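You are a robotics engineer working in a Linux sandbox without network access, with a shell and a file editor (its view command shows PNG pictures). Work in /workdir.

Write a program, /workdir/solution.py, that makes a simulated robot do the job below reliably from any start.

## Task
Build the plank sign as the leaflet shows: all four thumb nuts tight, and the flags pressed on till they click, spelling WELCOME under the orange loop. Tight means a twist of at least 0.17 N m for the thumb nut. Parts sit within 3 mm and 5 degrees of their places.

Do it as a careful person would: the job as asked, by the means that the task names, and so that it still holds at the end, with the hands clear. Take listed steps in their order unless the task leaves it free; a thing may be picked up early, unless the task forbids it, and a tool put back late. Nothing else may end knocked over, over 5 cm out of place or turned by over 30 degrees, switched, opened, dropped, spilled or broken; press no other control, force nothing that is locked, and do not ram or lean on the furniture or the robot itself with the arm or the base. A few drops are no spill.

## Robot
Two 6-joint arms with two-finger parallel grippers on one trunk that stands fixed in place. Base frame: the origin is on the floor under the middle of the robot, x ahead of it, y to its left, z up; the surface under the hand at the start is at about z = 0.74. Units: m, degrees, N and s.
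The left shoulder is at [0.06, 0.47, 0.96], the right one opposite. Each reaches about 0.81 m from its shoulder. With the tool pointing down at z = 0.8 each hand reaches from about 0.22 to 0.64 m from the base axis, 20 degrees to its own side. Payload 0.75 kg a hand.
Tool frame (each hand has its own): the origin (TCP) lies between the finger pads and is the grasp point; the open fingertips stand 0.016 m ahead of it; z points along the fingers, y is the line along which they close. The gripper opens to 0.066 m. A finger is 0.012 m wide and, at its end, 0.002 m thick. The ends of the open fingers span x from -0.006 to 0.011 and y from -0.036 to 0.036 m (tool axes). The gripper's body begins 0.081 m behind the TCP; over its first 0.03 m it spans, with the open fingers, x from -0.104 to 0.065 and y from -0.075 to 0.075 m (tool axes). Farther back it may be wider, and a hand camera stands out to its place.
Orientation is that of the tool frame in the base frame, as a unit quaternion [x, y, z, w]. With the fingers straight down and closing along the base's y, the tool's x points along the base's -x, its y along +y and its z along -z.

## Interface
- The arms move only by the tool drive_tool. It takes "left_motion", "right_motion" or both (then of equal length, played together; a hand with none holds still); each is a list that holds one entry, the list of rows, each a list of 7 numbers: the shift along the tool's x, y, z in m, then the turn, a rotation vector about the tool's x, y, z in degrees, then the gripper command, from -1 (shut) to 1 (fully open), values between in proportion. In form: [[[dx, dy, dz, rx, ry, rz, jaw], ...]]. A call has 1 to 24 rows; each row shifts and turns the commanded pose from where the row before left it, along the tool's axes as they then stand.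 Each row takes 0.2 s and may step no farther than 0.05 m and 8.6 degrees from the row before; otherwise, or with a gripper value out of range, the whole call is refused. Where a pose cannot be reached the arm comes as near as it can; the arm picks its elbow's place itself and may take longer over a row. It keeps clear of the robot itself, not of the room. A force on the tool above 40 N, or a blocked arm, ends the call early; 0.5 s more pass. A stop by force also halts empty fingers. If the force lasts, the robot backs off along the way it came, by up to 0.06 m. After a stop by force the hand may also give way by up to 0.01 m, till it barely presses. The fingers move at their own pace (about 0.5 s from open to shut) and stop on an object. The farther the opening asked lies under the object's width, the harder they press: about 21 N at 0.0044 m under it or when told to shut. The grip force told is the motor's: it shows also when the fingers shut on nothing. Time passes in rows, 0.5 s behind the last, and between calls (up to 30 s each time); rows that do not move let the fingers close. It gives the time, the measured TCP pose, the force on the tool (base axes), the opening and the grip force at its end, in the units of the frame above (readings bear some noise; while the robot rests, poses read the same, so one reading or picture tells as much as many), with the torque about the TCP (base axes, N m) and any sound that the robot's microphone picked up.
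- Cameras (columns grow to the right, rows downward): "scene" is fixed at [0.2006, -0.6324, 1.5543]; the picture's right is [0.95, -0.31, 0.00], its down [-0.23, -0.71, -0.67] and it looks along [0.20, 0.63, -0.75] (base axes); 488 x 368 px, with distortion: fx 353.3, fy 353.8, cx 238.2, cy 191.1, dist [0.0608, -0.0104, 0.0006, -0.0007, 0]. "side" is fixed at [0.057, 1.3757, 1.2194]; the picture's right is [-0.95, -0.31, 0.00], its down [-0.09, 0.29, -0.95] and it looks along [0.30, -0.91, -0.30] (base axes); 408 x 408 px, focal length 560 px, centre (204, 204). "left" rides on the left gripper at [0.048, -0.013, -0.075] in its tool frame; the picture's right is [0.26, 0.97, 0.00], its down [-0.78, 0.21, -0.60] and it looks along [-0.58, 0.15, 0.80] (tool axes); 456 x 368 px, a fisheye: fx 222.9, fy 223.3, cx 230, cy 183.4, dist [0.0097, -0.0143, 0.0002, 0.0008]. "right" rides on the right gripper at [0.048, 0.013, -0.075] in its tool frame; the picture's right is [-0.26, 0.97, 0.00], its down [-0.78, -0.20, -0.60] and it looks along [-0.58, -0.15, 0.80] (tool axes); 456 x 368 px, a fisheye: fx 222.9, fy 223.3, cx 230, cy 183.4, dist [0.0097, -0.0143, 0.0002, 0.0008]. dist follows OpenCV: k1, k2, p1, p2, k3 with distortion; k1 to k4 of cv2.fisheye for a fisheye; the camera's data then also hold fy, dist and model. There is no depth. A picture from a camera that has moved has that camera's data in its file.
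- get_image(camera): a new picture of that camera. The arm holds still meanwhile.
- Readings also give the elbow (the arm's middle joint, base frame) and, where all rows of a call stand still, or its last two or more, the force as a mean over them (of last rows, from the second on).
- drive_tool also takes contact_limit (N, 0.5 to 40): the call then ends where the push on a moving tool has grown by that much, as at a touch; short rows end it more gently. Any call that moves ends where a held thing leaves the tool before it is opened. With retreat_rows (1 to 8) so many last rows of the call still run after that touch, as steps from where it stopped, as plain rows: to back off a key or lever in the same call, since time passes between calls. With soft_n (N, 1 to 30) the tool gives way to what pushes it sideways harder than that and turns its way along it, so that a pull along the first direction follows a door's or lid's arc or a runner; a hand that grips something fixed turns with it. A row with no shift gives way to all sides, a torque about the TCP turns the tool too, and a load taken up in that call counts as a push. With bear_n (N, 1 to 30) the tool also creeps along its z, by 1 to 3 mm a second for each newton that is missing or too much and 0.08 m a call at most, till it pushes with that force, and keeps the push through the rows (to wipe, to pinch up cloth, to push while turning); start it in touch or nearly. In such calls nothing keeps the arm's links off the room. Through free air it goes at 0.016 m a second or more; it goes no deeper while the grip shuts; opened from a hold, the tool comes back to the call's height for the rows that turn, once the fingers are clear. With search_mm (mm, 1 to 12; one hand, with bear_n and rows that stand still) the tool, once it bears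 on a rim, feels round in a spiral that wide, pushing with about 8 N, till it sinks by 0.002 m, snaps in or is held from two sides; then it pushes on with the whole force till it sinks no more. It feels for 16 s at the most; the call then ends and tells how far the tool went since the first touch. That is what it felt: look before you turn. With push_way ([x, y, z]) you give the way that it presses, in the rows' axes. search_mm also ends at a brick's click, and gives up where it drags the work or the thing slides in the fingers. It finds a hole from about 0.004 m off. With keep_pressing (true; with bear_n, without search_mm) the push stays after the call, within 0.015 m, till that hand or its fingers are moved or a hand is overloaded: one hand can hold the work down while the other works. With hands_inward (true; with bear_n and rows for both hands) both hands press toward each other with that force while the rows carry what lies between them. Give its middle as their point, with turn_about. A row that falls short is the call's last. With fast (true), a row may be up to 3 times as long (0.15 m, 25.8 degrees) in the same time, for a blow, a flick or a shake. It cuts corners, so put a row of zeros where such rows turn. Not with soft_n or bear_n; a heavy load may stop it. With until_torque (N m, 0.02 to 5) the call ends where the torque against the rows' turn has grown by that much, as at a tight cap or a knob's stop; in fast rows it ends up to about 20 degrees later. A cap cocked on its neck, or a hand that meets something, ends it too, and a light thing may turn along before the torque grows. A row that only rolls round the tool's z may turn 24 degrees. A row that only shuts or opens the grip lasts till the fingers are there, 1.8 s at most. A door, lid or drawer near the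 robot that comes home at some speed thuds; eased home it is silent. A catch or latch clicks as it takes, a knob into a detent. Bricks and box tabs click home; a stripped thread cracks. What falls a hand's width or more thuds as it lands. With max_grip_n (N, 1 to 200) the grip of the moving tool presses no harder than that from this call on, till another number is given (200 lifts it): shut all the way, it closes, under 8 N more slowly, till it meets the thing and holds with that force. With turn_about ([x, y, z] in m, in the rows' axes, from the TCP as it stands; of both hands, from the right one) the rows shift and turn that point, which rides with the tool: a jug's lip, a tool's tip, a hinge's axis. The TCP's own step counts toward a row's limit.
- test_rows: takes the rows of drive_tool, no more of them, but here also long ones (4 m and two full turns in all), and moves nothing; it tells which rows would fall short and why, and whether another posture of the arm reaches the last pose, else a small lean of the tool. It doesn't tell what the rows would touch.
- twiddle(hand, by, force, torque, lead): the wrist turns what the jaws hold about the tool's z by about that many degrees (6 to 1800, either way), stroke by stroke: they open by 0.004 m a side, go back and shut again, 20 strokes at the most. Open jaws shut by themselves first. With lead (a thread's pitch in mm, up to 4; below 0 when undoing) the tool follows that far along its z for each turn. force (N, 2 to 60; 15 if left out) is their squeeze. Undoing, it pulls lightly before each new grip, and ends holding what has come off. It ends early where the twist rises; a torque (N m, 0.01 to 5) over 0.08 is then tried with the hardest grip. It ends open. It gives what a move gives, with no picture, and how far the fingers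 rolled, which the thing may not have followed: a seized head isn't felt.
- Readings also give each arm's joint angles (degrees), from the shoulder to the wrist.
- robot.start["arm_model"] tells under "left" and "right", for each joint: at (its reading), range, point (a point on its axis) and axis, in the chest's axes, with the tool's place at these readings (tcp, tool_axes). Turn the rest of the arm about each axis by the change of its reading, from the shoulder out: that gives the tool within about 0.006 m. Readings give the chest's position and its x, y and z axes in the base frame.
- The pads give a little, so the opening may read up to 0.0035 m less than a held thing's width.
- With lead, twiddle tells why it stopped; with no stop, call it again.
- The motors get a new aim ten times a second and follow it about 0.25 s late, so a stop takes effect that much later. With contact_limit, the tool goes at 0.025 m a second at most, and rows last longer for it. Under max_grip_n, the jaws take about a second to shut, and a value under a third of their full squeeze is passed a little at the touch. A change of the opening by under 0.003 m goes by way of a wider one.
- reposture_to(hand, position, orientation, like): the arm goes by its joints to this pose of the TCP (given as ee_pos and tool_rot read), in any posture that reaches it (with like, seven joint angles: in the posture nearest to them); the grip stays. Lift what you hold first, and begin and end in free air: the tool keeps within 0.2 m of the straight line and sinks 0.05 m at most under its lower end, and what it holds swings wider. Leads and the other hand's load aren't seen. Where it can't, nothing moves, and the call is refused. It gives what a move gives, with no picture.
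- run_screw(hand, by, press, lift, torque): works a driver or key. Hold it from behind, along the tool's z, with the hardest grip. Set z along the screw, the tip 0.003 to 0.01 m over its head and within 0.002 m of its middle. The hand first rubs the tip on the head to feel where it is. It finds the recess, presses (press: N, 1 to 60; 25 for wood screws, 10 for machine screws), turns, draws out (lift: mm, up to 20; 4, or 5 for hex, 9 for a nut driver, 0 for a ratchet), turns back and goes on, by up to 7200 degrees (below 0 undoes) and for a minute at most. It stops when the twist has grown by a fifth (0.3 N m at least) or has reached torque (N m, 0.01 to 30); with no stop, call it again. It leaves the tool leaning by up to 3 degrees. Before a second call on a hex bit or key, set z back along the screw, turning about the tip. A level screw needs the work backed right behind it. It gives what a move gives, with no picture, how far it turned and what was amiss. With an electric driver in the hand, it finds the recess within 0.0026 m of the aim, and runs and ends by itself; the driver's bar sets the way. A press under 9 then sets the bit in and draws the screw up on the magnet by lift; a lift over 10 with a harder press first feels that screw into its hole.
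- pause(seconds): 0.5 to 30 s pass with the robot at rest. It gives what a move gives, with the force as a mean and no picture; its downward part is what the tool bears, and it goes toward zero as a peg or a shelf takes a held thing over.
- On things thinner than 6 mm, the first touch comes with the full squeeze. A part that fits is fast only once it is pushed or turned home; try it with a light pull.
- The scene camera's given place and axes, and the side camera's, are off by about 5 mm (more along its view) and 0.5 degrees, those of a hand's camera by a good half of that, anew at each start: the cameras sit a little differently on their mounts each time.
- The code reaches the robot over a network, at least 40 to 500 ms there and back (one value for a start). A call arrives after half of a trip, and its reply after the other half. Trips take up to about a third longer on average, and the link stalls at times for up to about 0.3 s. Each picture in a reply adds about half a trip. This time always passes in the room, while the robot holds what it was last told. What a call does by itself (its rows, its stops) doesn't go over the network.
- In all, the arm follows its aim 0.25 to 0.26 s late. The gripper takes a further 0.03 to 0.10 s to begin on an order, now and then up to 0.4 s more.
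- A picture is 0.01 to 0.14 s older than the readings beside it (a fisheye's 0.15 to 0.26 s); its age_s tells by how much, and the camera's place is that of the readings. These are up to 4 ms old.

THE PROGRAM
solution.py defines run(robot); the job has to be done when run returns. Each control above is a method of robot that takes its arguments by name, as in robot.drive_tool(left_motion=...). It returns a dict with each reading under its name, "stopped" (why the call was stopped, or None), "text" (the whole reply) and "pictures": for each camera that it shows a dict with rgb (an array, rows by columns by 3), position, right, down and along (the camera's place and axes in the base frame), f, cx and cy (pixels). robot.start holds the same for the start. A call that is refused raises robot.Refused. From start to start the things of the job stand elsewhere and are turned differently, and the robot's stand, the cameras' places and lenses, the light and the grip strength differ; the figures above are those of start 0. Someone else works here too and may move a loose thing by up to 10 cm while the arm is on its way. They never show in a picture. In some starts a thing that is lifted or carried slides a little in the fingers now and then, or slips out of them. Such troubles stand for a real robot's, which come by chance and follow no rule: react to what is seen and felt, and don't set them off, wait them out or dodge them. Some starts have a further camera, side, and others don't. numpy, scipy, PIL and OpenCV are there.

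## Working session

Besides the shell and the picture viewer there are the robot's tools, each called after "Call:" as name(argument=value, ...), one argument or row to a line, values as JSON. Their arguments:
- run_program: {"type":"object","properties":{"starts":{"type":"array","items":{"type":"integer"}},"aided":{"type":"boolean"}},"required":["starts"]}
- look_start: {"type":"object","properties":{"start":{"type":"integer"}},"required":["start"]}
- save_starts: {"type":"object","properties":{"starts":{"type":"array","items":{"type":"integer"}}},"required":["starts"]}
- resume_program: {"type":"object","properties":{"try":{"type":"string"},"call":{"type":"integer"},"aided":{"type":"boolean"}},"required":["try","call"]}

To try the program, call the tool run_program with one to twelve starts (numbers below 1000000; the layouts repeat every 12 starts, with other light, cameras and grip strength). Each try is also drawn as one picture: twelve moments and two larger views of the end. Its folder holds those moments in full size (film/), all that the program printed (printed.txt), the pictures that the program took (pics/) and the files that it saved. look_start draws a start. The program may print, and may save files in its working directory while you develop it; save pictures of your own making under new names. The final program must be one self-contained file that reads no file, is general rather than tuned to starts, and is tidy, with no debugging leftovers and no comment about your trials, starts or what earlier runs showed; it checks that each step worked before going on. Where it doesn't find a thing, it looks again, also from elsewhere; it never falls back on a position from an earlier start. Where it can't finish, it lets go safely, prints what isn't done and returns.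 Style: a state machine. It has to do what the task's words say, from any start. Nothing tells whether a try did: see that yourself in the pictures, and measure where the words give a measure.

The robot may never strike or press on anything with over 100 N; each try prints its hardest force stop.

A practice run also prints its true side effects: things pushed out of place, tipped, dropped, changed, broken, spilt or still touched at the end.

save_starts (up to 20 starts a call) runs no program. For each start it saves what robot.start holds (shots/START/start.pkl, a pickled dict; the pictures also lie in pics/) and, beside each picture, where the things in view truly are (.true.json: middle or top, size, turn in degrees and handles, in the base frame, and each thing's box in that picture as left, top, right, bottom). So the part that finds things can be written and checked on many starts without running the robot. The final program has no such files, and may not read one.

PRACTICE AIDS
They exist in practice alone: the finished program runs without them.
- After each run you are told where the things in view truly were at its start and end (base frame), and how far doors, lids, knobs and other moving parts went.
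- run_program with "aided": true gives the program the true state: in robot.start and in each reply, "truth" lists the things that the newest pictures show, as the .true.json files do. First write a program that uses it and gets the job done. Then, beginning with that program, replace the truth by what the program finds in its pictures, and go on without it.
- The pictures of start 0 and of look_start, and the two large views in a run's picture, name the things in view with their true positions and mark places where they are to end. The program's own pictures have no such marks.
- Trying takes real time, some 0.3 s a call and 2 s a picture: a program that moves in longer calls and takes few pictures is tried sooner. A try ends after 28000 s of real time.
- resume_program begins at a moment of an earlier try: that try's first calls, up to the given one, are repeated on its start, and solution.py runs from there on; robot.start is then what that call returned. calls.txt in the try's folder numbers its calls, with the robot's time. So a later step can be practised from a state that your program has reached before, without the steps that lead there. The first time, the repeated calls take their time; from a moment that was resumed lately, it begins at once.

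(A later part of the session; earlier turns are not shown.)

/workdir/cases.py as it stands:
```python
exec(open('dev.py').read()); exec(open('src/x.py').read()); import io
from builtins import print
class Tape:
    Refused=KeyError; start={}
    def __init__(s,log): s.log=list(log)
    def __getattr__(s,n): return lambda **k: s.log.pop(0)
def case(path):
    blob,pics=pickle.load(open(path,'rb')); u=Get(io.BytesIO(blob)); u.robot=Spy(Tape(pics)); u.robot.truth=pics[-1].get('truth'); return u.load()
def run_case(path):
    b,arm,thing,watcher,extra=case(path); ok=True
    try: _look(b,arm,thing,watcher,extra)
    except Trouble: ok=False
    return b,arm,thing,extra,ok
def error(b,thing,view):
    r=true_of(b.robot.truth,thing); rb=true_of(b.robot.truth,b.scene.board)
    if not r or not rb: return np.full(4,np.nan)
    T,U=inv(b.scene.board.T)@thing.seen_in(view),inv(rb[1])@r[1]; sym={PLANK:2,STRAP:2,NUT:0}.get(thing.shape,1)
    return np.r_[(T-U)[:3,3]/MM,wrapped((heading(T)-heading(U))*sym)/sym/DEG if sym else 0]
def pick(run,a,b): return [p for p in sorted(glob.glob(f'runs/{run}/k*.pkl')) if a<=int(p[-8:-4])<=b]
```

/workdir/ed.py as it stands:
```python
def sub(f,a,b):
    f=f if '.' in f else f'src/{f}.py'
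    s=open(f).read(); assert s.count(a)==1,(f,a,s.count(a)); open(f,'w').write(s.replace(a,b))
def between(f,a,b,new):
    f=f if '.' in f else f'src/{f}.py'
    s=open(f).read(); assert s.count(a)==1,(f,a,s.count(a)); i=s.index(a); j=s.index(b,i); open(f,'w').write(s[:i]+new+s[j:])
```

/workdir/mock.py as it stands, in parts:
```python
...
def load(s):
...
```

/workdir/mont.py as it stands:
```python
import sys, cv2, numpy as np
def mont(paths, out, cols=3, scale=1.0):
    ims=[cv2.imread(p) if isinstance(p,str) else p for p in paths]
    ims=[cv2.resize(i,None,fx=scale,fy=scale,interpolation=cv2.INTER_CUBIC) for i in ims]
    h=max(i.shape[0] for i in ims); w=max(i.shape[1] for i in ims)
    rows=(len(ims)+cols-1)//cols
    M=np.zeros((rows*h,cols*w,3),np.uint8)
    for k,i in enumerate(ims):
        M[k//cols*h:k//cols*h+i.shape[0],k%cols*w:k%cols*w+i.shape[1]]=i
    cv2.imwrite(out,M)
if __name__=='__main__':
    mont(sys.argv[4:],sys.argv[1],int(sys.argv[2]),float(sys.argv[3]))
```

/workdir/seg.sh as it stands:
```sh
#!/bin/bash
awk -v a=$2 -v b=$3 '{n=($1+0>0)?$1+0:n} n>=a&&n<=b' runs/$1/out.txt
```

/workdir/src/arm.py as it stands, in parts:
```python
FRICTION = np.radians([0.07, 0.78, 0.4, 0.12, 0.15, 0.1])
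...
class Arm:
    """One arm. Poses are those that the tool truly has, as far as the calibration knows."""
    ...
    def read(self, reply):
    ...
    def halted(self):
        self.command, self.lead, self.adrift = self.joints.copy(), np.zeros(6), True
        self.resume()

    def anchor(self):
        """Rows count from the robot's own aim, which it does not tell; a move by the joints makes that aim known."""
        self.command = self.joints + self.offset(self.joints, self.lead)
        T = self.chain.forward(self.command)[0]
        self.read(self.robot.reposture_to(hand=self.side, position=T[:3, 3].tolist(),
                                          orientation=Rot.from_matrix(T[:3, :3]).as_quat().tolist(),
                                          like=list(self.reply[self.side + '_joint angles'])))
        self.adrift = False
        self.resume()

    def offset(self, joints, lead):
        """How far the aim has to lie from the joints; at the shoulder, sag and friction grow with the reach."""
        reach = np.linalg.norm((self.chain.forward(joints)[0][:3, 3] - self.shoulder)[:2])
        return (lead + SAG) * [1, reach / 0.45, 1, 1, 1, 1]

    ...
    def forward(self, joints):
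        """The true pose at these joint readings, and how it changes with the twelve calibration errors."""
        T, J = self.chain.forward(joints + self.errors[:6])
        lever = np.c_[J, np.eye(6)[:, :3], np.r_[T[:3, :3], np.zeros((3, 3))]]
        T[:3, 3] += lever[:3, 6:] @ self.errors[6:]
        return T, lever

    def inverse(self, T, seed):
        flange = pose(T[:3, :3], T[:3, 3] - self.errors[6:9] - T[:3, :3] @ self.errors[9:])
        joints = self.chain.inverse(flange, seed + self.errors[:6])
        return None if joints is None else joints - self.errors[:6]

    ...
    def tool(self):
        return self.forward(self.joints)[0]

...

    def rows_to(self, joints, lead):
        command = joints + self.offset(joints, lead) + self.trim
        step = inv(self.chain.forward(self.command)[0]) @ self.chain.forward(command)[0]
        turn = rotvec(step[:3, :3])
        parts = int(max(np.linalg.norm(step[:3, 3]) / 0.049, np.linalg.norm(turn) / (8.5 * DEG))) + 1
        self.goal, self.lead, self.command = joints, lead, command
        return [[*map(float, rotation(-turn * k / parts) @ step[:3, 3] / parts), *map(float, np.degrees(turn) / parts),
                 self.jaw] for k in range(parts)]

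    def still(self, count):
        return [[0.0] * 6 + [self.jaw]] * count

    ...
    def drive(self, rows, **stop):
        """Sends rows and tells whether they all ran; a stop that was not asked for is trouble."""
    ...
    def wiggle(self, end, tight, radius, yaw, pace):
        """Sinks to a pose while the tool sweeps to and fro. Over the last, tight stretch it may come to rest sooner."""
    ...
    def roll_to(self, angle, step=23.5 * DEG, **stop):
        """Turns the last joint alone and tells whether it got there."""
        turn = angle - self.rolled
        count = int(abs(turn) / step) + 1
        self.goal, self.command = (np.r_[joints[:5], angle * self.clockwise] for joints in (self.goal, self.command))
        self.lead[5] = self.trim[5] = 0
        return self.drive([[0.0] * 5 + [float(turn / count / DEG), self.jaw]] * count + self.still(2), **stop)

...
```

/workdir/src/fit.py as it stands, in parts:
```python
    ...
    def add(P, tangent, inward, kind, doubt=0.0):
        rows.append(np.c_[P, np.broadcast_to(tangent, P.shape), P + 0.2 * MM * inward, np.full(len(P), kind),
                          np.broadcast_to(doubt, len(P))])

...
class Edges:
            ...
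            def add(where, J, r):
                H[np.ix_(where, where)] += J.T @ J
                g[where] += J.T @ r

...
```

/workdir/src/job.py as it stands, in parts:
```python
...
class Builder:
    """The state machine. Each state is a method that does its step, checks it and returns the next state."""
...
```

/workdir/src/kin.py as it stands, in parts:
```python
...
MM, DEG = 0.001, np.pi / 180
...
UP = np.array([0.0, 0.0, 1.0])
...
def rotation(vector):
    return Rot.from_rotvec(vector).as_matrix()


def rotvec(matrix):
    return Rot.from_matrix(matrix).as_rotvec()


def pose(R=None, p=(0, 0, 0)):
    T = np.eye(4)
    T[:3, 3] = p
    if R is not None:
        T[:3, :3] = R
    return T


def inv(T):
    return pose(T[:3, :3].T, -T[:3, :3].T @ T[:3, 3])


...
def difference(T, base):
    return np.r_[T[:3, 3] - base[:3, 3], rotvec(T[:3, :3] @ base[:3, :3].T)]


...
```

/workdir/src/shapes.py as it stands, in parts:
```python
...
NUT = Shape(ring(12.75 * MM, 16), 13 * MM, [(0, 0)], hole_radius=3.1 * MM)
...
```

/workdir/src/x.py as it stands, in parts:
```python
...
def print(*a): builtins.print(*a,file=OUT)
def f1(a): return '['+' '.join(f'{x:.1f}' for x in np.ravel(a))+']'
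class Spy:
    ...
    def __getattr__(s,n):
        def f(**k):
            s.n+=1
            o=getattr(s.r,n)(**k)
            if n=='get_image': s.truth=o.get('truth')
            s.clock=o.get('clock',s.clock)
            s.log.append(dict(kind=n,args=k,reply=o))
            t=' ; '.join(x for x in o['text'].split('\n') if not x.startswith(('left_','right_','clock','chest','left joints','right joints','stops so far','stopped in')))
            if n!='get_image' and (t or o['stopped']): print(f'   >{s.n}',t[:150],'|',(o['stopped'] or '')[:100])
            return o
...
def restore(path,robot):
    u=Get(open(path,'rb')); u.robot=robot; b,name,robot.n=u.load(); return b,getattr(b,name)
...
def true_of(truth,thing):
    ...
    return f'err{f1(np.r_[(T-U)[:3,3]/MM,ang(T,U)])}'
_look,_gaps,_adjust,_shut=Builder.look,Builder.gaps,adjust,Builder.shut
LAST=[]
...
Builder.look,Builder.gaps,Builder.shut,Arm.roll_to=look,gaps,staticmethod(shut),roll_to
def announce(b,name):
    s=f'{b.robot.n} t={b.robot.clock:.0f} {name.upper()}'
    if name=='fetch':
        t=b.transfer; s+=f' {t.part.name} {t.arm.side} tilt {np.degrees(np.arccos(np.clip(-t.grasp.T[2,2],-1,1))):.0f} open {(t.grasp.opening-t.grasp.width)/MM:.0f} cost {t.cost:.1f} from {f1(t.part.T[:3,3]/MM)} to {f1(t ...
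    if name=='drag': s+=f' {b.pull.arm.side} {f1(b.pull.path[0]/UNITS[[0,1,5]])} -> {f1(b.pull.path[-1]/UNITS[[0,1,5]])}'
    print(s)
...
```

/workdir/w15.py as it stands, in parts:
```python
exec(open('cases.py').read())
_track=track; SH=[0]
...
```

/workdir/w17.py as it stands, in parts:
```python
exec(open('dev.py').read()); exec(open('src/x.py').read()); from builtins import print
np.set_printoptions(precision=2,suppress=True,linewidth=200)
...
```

```bash
cd /workdir; cat > sm.sh <<'EOF'
#!/bin/bash
# summary of a run's out.txt: per part the calls, wiggles and troubles
for d in "$@"; do echo "== $d"; python3 - "$d/out.txt" <<'PY'
import sys,re
out=[];gaps=0;clock=0
for l in open(sys.argv[1]):
    m=re.match(r'(\d+) t=(\d+) ([A-Z_]+)(.*)',l)
    if m:
        n,clock,s,rest=m.groups()
        if s=='FETCH':
            g=re.match(r' (.*) (left|right) tilt (\d+).*(mount|relay)',rest); out.append(f'{n}{"=" if g[4]=="mount" else ">"}{g[1][:3]}.{g[2][0]}{g[3] if g[3]!="0" else ""}')
        elif s in('DRAG','SURVEY','PUSH','RETURN_TO_NUT','RECOVER','INSPECT'): out.append(f'{n}{s}')
    elif l.startswith('      wiggle'): out.append('w')
    elif l.startswith('done'): out.append('ok;')
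    elif l.startswith('   >'):
        t=l.strip()
        if 'torque grew' not in t: out.append('click' if 'click' in t else '['+t[:90]+']')
    elif not l.startswith(' ') and l.strip(): out.append('!!'+l.strip()[:120]+'!!')
    elif l.startswith('  File'): out.append(l.strip()[-40:])
print(' '.join(out),f't={clock}')
PY
done
EOF
./sm.sh runs/027_*
```

```text
== runs/027_start1
0SURVEY 44>M.r 58>nut.r8 69DRAG 81DRAG 95=pur.l ok; 151=bla.l ok; 192=gre.l ok; 232=str.l ok; 262>str.l8 277=str.r ok; 303>nut.r8 314=nut.l !!fetch: the nut is not where it was!! 319RECOVER 322SURVEY 363=nut.l !!present: the nut does not sit in the hand as it should!! 382RECOVER t=798
== runs/027_start5
0SURVEY 44DRAG 62DRAG 75=pur.l ok; 134=bla.l ok; 171=gre.l !!verify: the green plank is not in its place!! 220RECOVER 224SURVEY ok; 269>str.l 291=str.r !!fetch: the fingers missed the strap!! 298RECOVER t=566
== runs/027_start6
0SURVEY 44>nut.r 55>nut.r 65>nut.r24 75DRAG 88DRAG 107=pur.l [>117  | stopped in row 15 (left hand): the held thing left the tool; the commanded pose is] !!present: stopped in row 15 (left hand): the held thing left the tool; the commanded pose is now the measured one!! 117RECOVER 122SURVEY 163=pur.l ok; 198>bla.l 212=bla.l ok; 296=gre.l ok; 334=str.l ok; 368>str.l 401=str.r ok; 427>nut.r 444=nut.l !!thread: the nut does not go on!! 516RECOVER t=947
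```

```bash
cd /workdir; c(){ ./seg.sh $1 $2 $3 | sed -E 's/ F\[[^]]*\]//; s/^ +//' | cut -c1-150; }; c 027_start1 303 319; c 027_start1 363 382; c 027_start5 205 220;  c 027_start5 283 298; c 027_start6 107 117; c 027_start6 452 516 | grep gaps -B1 | grep -v '^--' | sed -E 's/look board.*\|\|//' | paste - - | sed -E 's/gaps (\[[^]]*\]) \[[^]]*\]/gaps \1/' | cut -c1-170
```

```text
303 look board m0.62/11 mv[-0.6 -1.3 0.0 0.2] err[0.2 -0.7 -1.7 0.5] || strap m0.97/112 err[0.5 -1.4 1.8 -0.8] trueoff[-1.8 0.9 -0.5 1.0] tilt 0
done: strap
303 t=632 CHOOSE
303 t=632 FETCH nut right tilt 8 open 16 cost 5.0 from [441.5 -245.0 757.0] to [365.8 14.9 772.8] relay
305 look nut m0.86/29 mv[-0.9 0.5 -2.8 -0.0] err[0.6 0.5 -2.3 0.0]
308 look nut m0.87/30 mv[0.6 0.1 1.1 0.0] err[1.3 0.6 -1.2 0.0]
shut 23.7 of 25.5
310 t=647 RELAY
314 t=657 CHOOSE
314 t=657 FETCH nut left tilt 0 open 16 cost 0.3 from [365.8 14.9 772.8] to [287.4 142.0 778.9] mount
317 look nut m0.75/28 mv[-1.1 2.7 -0.4 0.0] err[0.7 0.5 -2.1 0.0]
319 look nut m0.63/29 mv[-0.3 0.1 0.9 -0.0] err[0.4 0.6 -1.2 0.0]
fetch: the nut is not where it was
319 t=668 RECOVER
363 t=741 CHOOSE
363 t=741 FETCH nut left tilt 0 open 16 cost 0.2 from [364.0 16.1 774.4] to [286.1 142.3 779.3] mount
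366 look nut m0.84/24 mv[0.7 1.5 -1.6 -0.0] err[0.6 0.6 -1.6 0.0]
370 look nut m0.80/24 mv[-0.5 0.8 0.3 0.0] err[0.1 1.4 -1.3 0.0]
shut 23.7 of 25.5
372 t=777 PRESENT
376 look board m0.90/22 mv[1.0 -0.1 -0.5 -0.3] err[0.3 -0.6 -1.1 0.2]
382 look board m1.00/8 mv[-1.1 1.5 -0.9 0.2] err[-0.8 0.9 -2.0 0.4] || nut m0.58/19 err[-0.8 0.5 -0.3 0.0] trueoff[2.2 -2.0 31.5 0.0] tilt 0
gaps [1.4 -1.5 31.2] [1.4 -1.5 31.2] hand [0.3 0.3 -1.9 0.0 -0.0 -0.0] w23.7
present: the nut does not sit in the hand as it should
382 t=798 RECOVER
205 look board m0.75/61 mv[-0.2 0.8 -0.2 0.1] err[-6.2 4.1 -1.3 0.6] || green  m0.97/180 err[0.4 -1.2 -0.4 -0.0] trueoff[-1.1 1.5 31.0 0.0] tilt 1
gaps [-0.6 0.3 27.0] [-0.7 0.3 34.3] hand [2.6 0.5 0.4 -0.4 0.3 0.2] w39.6
215 look board m0.88/67 mv[-2.8 0.9 0.2 0.1] err[-5.9 5.0 -1.1 0.7] || green  m0.97/180 err[-0.5 -0.6 -0.1 0.1] trueoff[0.9 -0.5 12.0 0.0] tilt 0
gaps [0.4 -1.5 11.7] [0.4 -0.9 12.1] hand [2.7 0.5 0.2 0.1 0.7 0.2] w39.6
215 t=398 RELEASE
216 t=401 VERIFY
220 look board m0.91/60 mv[1.0 -1.2 -0.2 -0.0] err[-4.9 3.8 -1.3 0.7] || green  m0.97/205 err[-4.5 0.1 6.0 0.1] trueoff[0.9 -0.5 0.0 0.0] tilt 0
verify: the green plank is not in its place
220 t=404 RECOVER
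291 t=550 CHOOSE
291 t=550 FETCH strap right tilt 0 open 16 cost 0.7 from [263.3 28.4 745.0] to [365.9 -88.9 764.3] mount
294 look strap m0.89/113 mv[-2.1 -5.2 7.9 -1.0] err[-4.7 2.1 1.4 1.6]
296 look strap m0.83/116 mv[0.1 0.6 -1.6 0.0] err[-4.7 2.7 -0.2 1.6]
shut 9.6 of 20.0
fetch: the fingers missed the strap
298 t=566 RECOVER
107 look board m0.98/208 mv[-1.9 -0.8 0.2 0.5] err[-5.7 1.6 -2.4 0.5]
107 t=207 CHOOSE
107 t=207 FETCH purple plank left tilt 0 open 16 cost 0.2 from [440.1 409.0 764.0] to [406.7 84.6 760.1] mount
110 look purple m1.00/138 mv[1.8 0.2 -0.8 -0.1] err[-7.1 3.2 -0.8 0.7]
113 look purple m1.00/135 mv[1.0 0.0 0.9 -0.1] err[-6.1 3.2 0.1 0.6]
shut 39.8 of 41.0
116 t=221 PRESENT
>117  | stopped in row 15 (left hand): the held thing left the tool; the commanded pose is now the measured 
present: stopped in row 15 (left hand): the held thing left the tool; the commanded pose is now the measured one
117 t=224 RECOVER
484  nut m0.64/19 err[-0.7 -1.6 0.6 0.0] trueoff[1.0 -0.5 25.5 0.0] tilt 1	gaps [0.3 -2.1 26.1] hand [0.8 0.5 -1.5 0.0 0.1 0.0] w24.0
486  nut m0.77/19 err[-0.5 -1.2 -0.2 0.0] trueoff[2.0 0.5 10.5 0.0] tilt 0	gaps [1.5 -0.7 10.3] hand [0.7 0.5 -1.5 0.0 0.1 -0.0] w24.0
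495  nut m0.90/19 err[-0.4 -1.8 -0.3 0.0] trueoff[-1.0 -0.5 10.5 0.0] tilt 1	gaps [-1.4 -2.3 10.2] hand [0.6 0.3 -1.3 0.0 0.1 -0.0] w24.0
504  nut m0.79/19 err[-0.8 -1.6 0.1 0.0] trueoff[-0.0 1.5 11.5 0.0] tilt 1	gaps [-0.8 -0.1 11.6] hand [0.5 0.3 -1.2 0.0 0.2 -0.0] w24.0
514  nut m0.52/21 err[-0.3 -1.9 -2.3 0.0] trueoff[4.0 1.5 6.5 0.0] tilt 36	gaps [3.7 -0.4 4.2] hand [0.4 1.0 -2.1 -0.0 0.1 -0.0] w24.0
```

```bash
cd /workdir; cat > w20.py <<'EOF'
exec(open('dev.py').read()); exec(open('src/x.py').read()); from builtins import print
np.set_printoptions(precision=2,suppress=True,linewidth=200)
class Tape:
    Refused=KeyError; start={}
    def __init__(s,log): s.log=list(log)
c=sys.argv[1]; lo,hi=map(int,sys.argv[2:4]); b,_=restore(c,Spy(Tape([]))); a=b.arm; n=b.robot.n
cmd=a.chain.forward(a.command)[0]; q=a.command
for l in pickle.load(open(c.replace('/c0','/l0').replace('/c1','/l1'),'rb')):
    k=l['args']; n+=1
    if l['kind']=='get_image' and lo<=n<=hi: print('   pic')
    if a.side+'_motion' not in k: continue
    for r in k[a.side+'_motion'][0]: cmd=cmd@pose(rotation(np.radians(r[3:6])),r[:3]); q=a.chain.inverse(cmd,q)
    a.read(l['reply'])
    if lo<=n<=hi: print(n,len(k[a.side+'_motion'][0]),'lag',(q-a.joints)/DEG,'j',a.joints[1:3]/DEG,'p',f1(a.tool[:3,3]/MM),f1(a.force))
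print('band',a.offset(a.joints,-FRICTION)/DEG,a.offset(a.joints,FRICTION)/DEG)
EOF
ls runs/027_start6/c04[4-9]*; OMP_NUM_THREADS=1 python3 w20.py runs/027_start6/c04*_thread.pkl 1 0 2>&1 | tail -1; f=$(ls runs/027_start6/c04*_thread.pkl | tail -1); OMP_NUM_THREADS=1 python3 w20.py $f 484 515; python3 mont.py v/a.png 3 0.55 runs/027_start1/o0319.jpg runs/027_start1/o0382.jpg runs/027_start5/o0294.jpg
```

```text
runs/027_start6/c0444_choose.pkl
runs/027_start6/c0444_fetch.pkl
runs/027_start6/c0473_present.pkl
runs/027_start6/c0484_thread.pkl
ValueError: invalid literal for int() with base 10: 'runs/027_start6/c0484_thread.pkl'
485 7 lag [-0.37 -1.3  -0.02  0.06  1.1  -0.83] j [ 20.83 117.84] p [322.8 230.2 796.4] [0.8 -1.2 3.6]
   pic
487 2 lag [-0.5  -2.32  0.16 -0.13  0.95 -0.29] j [ 20.83 117.82] p [323.3 231.2 796.4] [3.5 -3.6 -3.4]
488 2 lag [-0.43 -2.61  0.24 -0.21  1.19 -0.11] j [ 20.83 118.05] p [323.1 233.0 795.6] [4.9 -5.0 -5.7]
489 2 lag [-0.27 -2.6   0.13 -0.21  1.18 -0.12] j [ 20.79 118.19] p [322.7 233.4 795.4] [7.3 -6.9 -4.7]
490 2 lag [-0.4  -2.61 -0.56  0.31  1.02 -0.81] j [ 20.77 118.15] p [322.8 233.3 795.7] [0.4 -0.2 -5.9]
491 2 lag [-0.44 -2.59 -0.52  0.57  0.99 -0.86] j [ 20.77 118.08] p [322.8 232.9 796.0] [-0.2 -0.8 -7.5]
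492 2 lag [-0.46 -2.45 -0.59  0.06  1.09 -0.28] j [ 20.64 118.15] p [322.4 232.4 796.5] [2.3 -2.7 -8.4]
493 2 lag [-0.31 -2.48 -0.47  0.15  0.91 -0.53] j [ 20.65 117.99] p [324.4 233.7 797.0] [-0.3 0.5 -6.7]
494 2 lag [-0.33 -2.47  0.15  0.28  0.68 -0.49] j [ 20.67 118.09] p [321.2 233.1 796.6] [3.9 -3.4 -6.5]
   pic
496 2 lag [-0.31 -2.48 -0.32  0.01  0.47 -0.14] j [ 20.61 117.76] p [324.1 232.0 798.0] [0.0 0.3 -3.6]
497 2 lag [-0.19 -2.31 -0.16  0.03  1.11 -0.42] j [ 20.51 118.47] p [321.0 234.6 796.3] [6.8 -6.5 -7.7]
498 2 lag [-0.09 -2.42 -0.59 -0.08  0.97 -0.29] j [ 20.44 118.02] p [324.3 232.1 798.2] [-1.0 1.7 -5.9]
499 2 lag [-0.04 -2.39  0.14 -0.16  0.95  0.16] j [ 20.51 118.06] p [323.2 232.8 797.6] [6.7 -5.9 -6.0]
500 2 lag [-0.01 -2.4   0.02 -0.21  0.92  0.  ] j [ 20.52 118.22] p [322.0 233.6 797.0] [7.1 -5.1 -4.7]
501 2 lag [-0.41 -2.35 -0.43  0.25  0.81 -0.89] j [ 20.45 117.91] p [322.8 230.9 798.5] [-0.1 -0.4 -5.9]
502 2 lag [-0.43 -2.29 -0.01  0.12  0.95 -0.14] j [ 20.46 118.27] p [321.7 234.3 797.2] [5.8 -5.8 -3.9]
503 2 lag [-0.42 -2.36 -0.57  0.53  0.89 -0.52] j [ 20.44 118.03] p [323.7 232.7 798.1] [-0.9 2.4 -4.0]
   pic
505 24 lag [-0.31 -1.43 -0.06  0.04  1.03 -0.72] j [ 20.97 117.66] p [328.7 230.9 796.1] [0.8 0.2 4.3]
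506 24 lag [-0.21 -1.23  0.24  0.36  0.38 -0.74] j [ 21.21 117.49] p [327.0 229.6 795.1] [-3.3 3.5 10.7]
507 24 lag [-0.56 -1.15  0.36  0.05  1.14 -0.68] j [ 21.26 117.51] p [327.5 228.5 794.7] [-3.6 1.5 8.1]
508 24 lag [-0.47 -1.09  0.51 -0.26  1.33 -0.35] j [ 21.34 117.52] p [327.4 228.3 794.3] [-1.6 0.8 9.8]
509 24 lag [-0.82 -1.05  0.59 -0.24  0.48 -0.63] j [ 21.42 117.53] p [327.5 227.1 793.7] [0.4 -2.8 11.9]
510 24 lag [-0.92 -1.04  0.6   0.4   1.58 -1.08] j [ 21.54 117.66] p [327.0 226.2 792.5] [-1.0 -2.8 9.5]
511 24 lag [-0.74 -1.26  0.87 -0.41  0.99 -0.49] j [ 21.9  117.48] p [325.1 225.3 790.9] [-2.7 -0.3 8.8]
512 24 lag [-1.08 -1.11  0.52 -0.42  1.36 -0.79] j [ 21.88 117.84] p [323.5 228.0 789.7] [-0.7 -3.8 10.4]
513 5 lag [-1.05 -1.13  0.5   0.37  0.63 -1.38] j [ 21.9  117.85] p [323.6 228.1 789.6] [-0.8 -2.3 13.2]
   pic
515 3 lag [-0.23 -1.07 -0.17 -0.05  0.2  -0.23] j [ 22.07 117.53] p [324.1 226.6 789.6] [-6.6 7.7 11.5]
band [-0.07 -1.49 -0.87 -0.12 -0.05 -0.1 ] [ 0.07 -0.22 -0.07  0.12  0.25  0.1 ]
```

View /workdir/v/a.png

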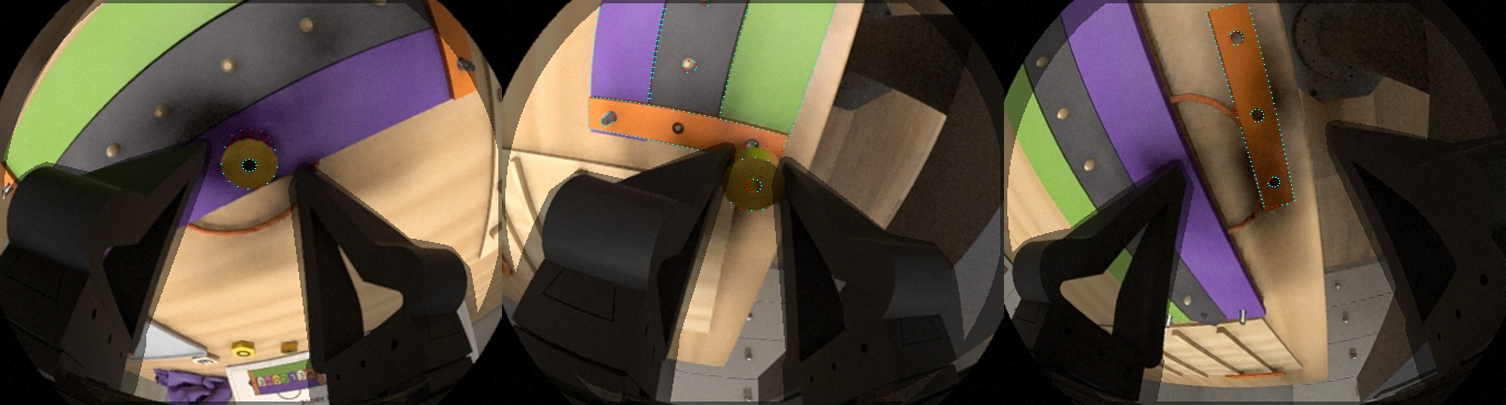

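```bash
cd /workdir; OMP_NUM_THREADS=1 python3 w17.py 027_start6 027_start1; cat > w19.py <<'EOF'
import pickle,numpy as np,sys,itertools
np.set_printoptions(precision=1,suppress=True,linewidth=200)
D=pickle.load(open('v/lag.pkl','rb'))
E=[d for d in D if sys.argv[1] in d['run'] and d['side']==sys.argv[2]]
for st,g in itertools.groupby(E,key=lambda d:d['state']):
    g=list(g)
    if len(g)>3 or any(d['anchor'] for d in g): print(st[:9],'A'*any(d['anchor'] for d in g),np.degrees(np.median([(e['qs'][-1]-e['j'])[[0,3,4,5]] for e in g],axis=0)),end='; ')
print()
EOF
python3 w19.py start6 left; python3 w19.py start1 left; python3 - <<'EOF'
import pickle,glob
s=set()
for p in glob.glob('/workdir/runs/027_start6/l*.pkl'):
    for l in pickle.load(open(p,'rb')):
        if l['kind']!='get_image':
            for x in l['reply']['text'].split('\n'):
                if not x.startswith(('left_','right_','clock','chest')): s.add(''.join(c for c in x if not c.isdigit() and c not in '-.')[:160])
print(s)
EOF
```

```text
642
0000_surv A [ 0.1 -0.1 -0.   0. ]; 0075_drag  [-0.   0.  -0.3 -0. ]; 0107_fetc  [ 0.1 -0.1 -0.5  0.1]; 0117_reco A [-0.1  0.1  0.1 -0.1]; 0122_surv  [-0.   0.1  0.1 -0.2]; 0163_fetc  [-0.1 -0.   0.   0.1]; 0175_thre  [-0.1  0.   0.1  0. ]; 0198_fetc  [-0.2 -0.1  0.3 -0.1]; 0208_rela  [-0.2 -0.   0.1 -0.2]; 0212_fetc  [-0.1  0.1  0.1 -0.2]; 0230_thre  [-0.2  0.1  0.2 -0.2]; 0296_fetc  [-0.4 -0.   0.4 -0.4]; 0309_thre  [-0.3  0.   0.3 -0.5]; 0334_fetc  [-0.3  0.2  1.  -0.4]; 0348_thre  [-0.3  0.3  0.9 -0.6]; 0368_fetc  [-0.3  0.2  1.2 -0.7]; 0389_rela  [-0.8 -0.1 -0.7 -0.1]; 0444_fetc  [-0.2  0.1  0.4 -0.3]; 0484_thre  [-0.4  0.   1.  -0.5]; 
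0000_surv A [-0.  -0.1 -0.2  0. ]; 0081_drag  [-0.   0.   0.1 -0. ]; 0095_fetc  [-0.1  0.1 -0.  -0.1]; 0106_thre  [-0.   0.  -0.2 -0.1]; 0151_fetc  [ 0.2 -0.2 -0.1  0.3]; 0167_thre  [ 0.   0.1 -0.   0. ]; 0192_fetc  [-0.  -0.1 -0.4  0.1]; 0207_thre  [ 0.   0.  -0.1  0. ]; 0232_fetc  [-0.1 -0.  -0.1 -0.2]; 0244_thre  [ 0.1  0.1  0.1 -0. ]; 0262_fetc  [-0.1  0.   0.1 -0.3]; 0272_rela  [0.  0.1 0.1 0.1]; 0322_surv  [-0.3 -0.1  0.3 -0.3]; 0363_fetc  [-0.   0.  -0.1 -0.1]; 
{'stopped in row  (left hand): the held thing left the tool; the commanded pose is now the measured one', "left joints allow a turn about the tool's z of: [, ]", "right joints allow a turn about the tool's z of: [, ]"}
```

```bash
cd /workdir; for r in "4 1" "4 2" "3 1" "5 2"; do set -- $r; sed "s/rotation(np.radians(r\[3:6\])),r\[:3\])/rotation(np.radians(np.round(r[3:6],$2))),np.round(r[:3],$1))/" w17.py > w22.py; OMP_NUM_THREADS=1 python3 w22.py 027_start6 >/dev/null; echo $r; python3 w19.py start6 left | grep -oE '0(309|348|368|484)_[a-z]+ +\[[^]]*\]' | tr '\n' ' '; echo; done; head -c 600 runs/027_start6/calls.txt | tail -3; ls runs/027_start6 | grep -vE '^[cklo][0-9]'
```

```text
4 1
0309_thre  [ 0.5 -2.3 -0.4  1.6] 0348_thre  [ 0.8 -3.1 -0.7  2.3] 0368_fetc  [ 0.4 -1.3 -1.2  0.5] 0484_thre  [ 1.1 -4.  -2.4  4.7] 
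4 2
0309_thre  [-0.  -0.1 -0.1 -0.1] 0348_thre  [-0.1  0.1  0.  -0.2] 0368_fetc  [ 0.   0.  -0.1 -0.1] 0484_thre  [-0.1 -0.1  0.   0.1] 
3 1
0309_thre  [-1.3 -2.1  2.4 -0.6] 0348_thre  [-2.1 -2.3  3.3 -1.4] 0368_fetc  [-1.6 -0.3  6.  -2.6] 0484_thre  [-3.6 -2.7  3.1 -1.4] 
5 2
0309_thre  [-0.3 -0.   0.4 -0.4] 0348_thre  [-0.3  0.2  1.  -0.5] 0368_fetc  [-0.3  0.2  1.2 -0.5] 0484_thre  [-0.4  0.   1.  -0.4] 
28 39.1 s get_image
29 41.1 s drive_tool
30 41.1 s get_icalls.txt
film
film.png
out.txt
pics
printed.txt
solution.py
```

```bash
cd /workdir; cat > e1.py <<'EOF'
from ed import *
sub('arm',"self.command, self.lead, self.adrift = self.joints.copy(), np.zeros(6), True","self.aim, self.command, self.lead, self.adrift = self.reading, self.joints.copy(), np.zeros(6), True")
between('arm',"        T = self.chain.forward(self.command)[0]\n","        self.adrift = False",'''        self.aim = self.chain.forward(self.command)[0]
        self.read(self.robot.reposture_to(hand=self.side, position=self.aim[:3, 3].tolist(),
                                          orientation=Rot.from_matrix(self.aim[:3, :3]).as_quat().tolist(),
                                          like=list(self.reply[self.side + '_joint angles'])))
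''')
between('arm',"    def rows_to(self","    def still(self",'''    def row(self, shift, turn):
        """The robot takes a row to 0.1 mm and 0.01 degrees, and its aim is reckoned on in the same way."""
        shift, turn = np.round(shift, 4), np.round(turn / DEG, 2)
        self.aim = self.aim @ pose(rotation(turn * DEG), shift)
        return [*shift.tolist(), *turn.tolist(), self.jaw]

    def rows_to(self, joints, lead):
        self.goal, self.lead, self.command = joints, lead, joints + self.offset(joints, lead) + self.trim
        wanted, rows = self.chain.forward(self.command)[0], []
        way = difference(wanted, self.aim)
        for left in range(int(max(np.linalg.norm(way[:3]) / 0.049, np.linalg.norm(way[3:]) / (8.5 * DEG))) + 1, 0, -1):
            step = inv(self.aim) @ wanted
            rows.append(self.row(step[:3, 3] / left, rotvec(step[:3, :3]) / left))
        return rows

''')
sub('arm',"return self.drive([[0.0] * 5 + [float(turn / count / DEG), self.jaw]] * count + self.still(2), **stop)","return self.drive([self.row(np.zeros(3), UP * turn / count) for _ in range(count)] + self.still(2), **stop)")
sub('x',"Builder.look,Builder.gaps,","_wig=Arm.wiggle\ndef wiggle(a,end,*x):\n    n=a.robot.n; _wig(a,end,*x); print(f'      wiggle {a.robot.n-n} left {(a.tool-end)[2,3]/MM:.1f} F{f1(a.force)}')\nArm.wiggle=wiggle\nBuilder.look,Builder.gaps,") if 0 else None
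s=open('src/x.py').read().replace("def announce(","_wig=Arm.wiggle\ndef wiggle(a,end,*x):\n    n=a.robot.n; _wig(a,end,*x); print(f'      wiggle {a.robot.n-n} left {(a.tool-end)[2,3]/MM:.1f} F{f1(a.force)}')\nArm.wiggle=wiggle\ndef announce("); open('src/x.py','w').write(s)
sub('cases.py',"b,arm,thing,watcher,extra=case(path); ok=True\n    try: _look(b,arm,thing,watcher,extra)","b,arm,thing,watcher,extra,*more=case(path); ok=True\n    try: _look(b,arm,thing,watcher,extra,*more)")
EOF
python3 e1.py; cat > w23.py <<'EOF'
exec(open('cases.py').read())
import re
for run in sys.argv[1:]:
    ns=[int(m[1]) for l in open(f'runs/{run}/out.txt') if (m:=re.match(r' +(\d+) look (nut|.*\|\| nut)',l))]
    print(run)
    for n in ns:
        b,arm,thing,extra,ok=run_case(f'runs/{run}/k{n:04d}.pkl'); t=thing if thing.shape is NUT else arm.held or extra[0]
        g=[g for g in LAST[0].groups if g.thing is t][0]; r=true_of(b.robot.truth,t)
        print(n,'LHS'[0 if t is thing else 1 if arm.held else 2],' '.join(f'{g.hit[g.kind==k].sum()}/{(g.kind==k).sum()}' for k in range(4)),f'T{r[2]}' if r and r[2]>3 else '',end='; ')
    print()
EOF
OMP_NUM_THREADS=1 python3 w23.py 024_start5 027_start1 027_start6 024_start1
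```

```text
024_start5
374 L 11/11 2/5 4/5 12/12 ; 378 L 11/11 2/5 5/5 12/12 ; 382 H 4/4 4/4 3/3 4/12 ; 384 H 4/4 3/4 3/3 12/12 ; 390 H 4/4 3/4 3/3 11/12 ; 397 H 4/4 1/4 0/3 6/12 T13; 
027_start1
60 L 11/11 0/5 5/5 12/12 ; 62 L 10/10 6/6 6/6 12/12 ; 305 L 11/11 1/5 5/5 12/12 ; 308 L 10/10 2/6 6/6 12/12 ; 317 L 12/12 1/4 0/4 12/12 ; 319 L 10/11 0/5 0/5 12/12 ; 366 L 12/12 0/0 0/4 12/12 ; 370 L 10/11 0/0 1/5 12/12 ; 382 H 3/4 1/4 3/3 6/12 ; 
027_start6
46 L 12/12 1/4 3/4 12/12 ; 50 L 11/11 0/5 5/5 12/12 ; 57 L 12/12 3/4 4/4 12/12 ; 59 L 10/10 4/6 6/6 12/12 ; 67 L 9/9 5/7 7/7 12/12 ; 69 L 9/9 4/7 7/7 12/12 ; 429 L 11/11 5/5 4/5 12/12 ; 433 L 10/10 1/6 5/6 12/12 ; 447 L 11/11 3/5 4/5 12/12 ; 455 L 10/11 1/5 5/5 12/12 ; 464 L 10/11 2/5 3/5 12/12 ; 484 H 4/4 2/4 3/3 5/12 ; 486 H 4/4 1/4 3/3 10/12 ; 495 H 4/4 2/4 3/3 12/12 ; 504 H 4/4 0/4 3/3 12/12 ; 514 H 5/5 3/4 1/4 3/12 T36; 
024_start1
60 L 11/11 1/5 5/5 12/12 ; 66 L 10/10 3/6 5/6 12/12 ; 370 L 11/11 1/5 5/5 12/12 ; 374 L 9/10 1/6 5/6 12/12 ; 385 L 11/11 0/0 0/5 12/12 ; 392 L 11/11 0/5 2/5 12/12 ; 398 H 4/4 4/4 3/3 7/12 ; 400 H 4/4 1/4 3/3 12/12 ; 409 H 4/4 1/4 2/3 12/12 ; 415 H 4/4 2/4 2/3 12/12 ; 421 S 8/8 3/6 5/5 12/12 ; 428 S 9/10 4/6 6/6 12/12 ; 438 S 7/8 1/6 5/6 12/12 ; 444 S 9/10 4/6 6/6 11/12 ; 453 S 8/9 3/6 6/6 11/12 ; 460 S 9/9 4/6 6/6 12/12 ; 474 S 4/4 4/6 5/6 0/0 ; 
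```

```bash
cd /workdir; ls; wc -l src/*; cat build.sh; cat ed.py; cat v/conf.json
```

```text
__pycache__
build.sh
cal1.py
cal2.py
cal3.py
cal4.py
cal5.py
cases.py
dev.py
e1.py
ed.py
fing.py
geo1.py
geo2.py
geo3.py
geo4.py
geo5.py
j1.py
j2.py
lay.py
lg.py
mock.py
mont.py
old
pics
rect.py
redo.py
runs
seg.sh
shots
sm.sh
solution.py
src
start0
t1.py
t2.py
t3.py
t4.py
t5.py
t6.py
t7.py
v
w1.py
w10.py
w11.py
w12.py
w13.py
w14.py
w15.py
w16.py
w17.py
w18.py
w19.py
w2.py
w20.py
w21.py
w22.py
w23.py
w3.py
w4.py
w5.py
w6.py
w7.py
w8.py
w9.py
   297 src/arm.py
    92 src/calib.py
    85 src/cam.py
   102 src/drag.py
   123 src/find.py
   331 src/fit.py
     6 src/head.txt
   466 src/job.py
   107 src/kin.py
   172 src/plan.py
   119 src/scene.py
    56 src/shapes.py
   111 src/x.py
  2067 total
#!/bin/bash
# ./build.sh [harness]: joins the sources into solution.py
cd /workdir; python3 - "$@" <<'PY'
import sys
parts=[open(f'src/{f}.py').read() for f in 'kin shapes cam fit arm calib find scene plan drag job'.split()]
imports=['from collections import namedtuple','','import cv2','import numpy as np','from scipy.optimize import linear_sum_assignment','from scipy.spatial.transform import Rotation as Rot']
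body=['\n'.join(l for l in p.split('\n') if not l.startswith(('import ','from '))).strip('\n') for p in parts]
head=open('src/head.txt').read()
text=head+'\n'.join(imports)+'\n\n'+'\n\n\n'.join(body)+'\n'
for f in sys.argv[1:]: text+='\n\n'+open(f'src/{f}.py').read()
open('solution.py','w').write(text)
PY
python3 -m py_compile solution.py
def sub(f,a,b):
    f=f if '.' in f else f'src/{f}.py'
    s=open(f).read(); assert s.count(a)==1,(f,a,s.count(a)); open(f,'w').write(s.replace(a,b))
def between(f,a,b,new):
    f=f if '.' in f else f'src/{f}.py'
    s=open(f).read(); assert s.count(a)==1,(f,a,s.count(a)); i=s.index(a); j=s.index(b,i); open(f,'w').write(s[:i]+new+s[j:])
{"setbacks":1}
```

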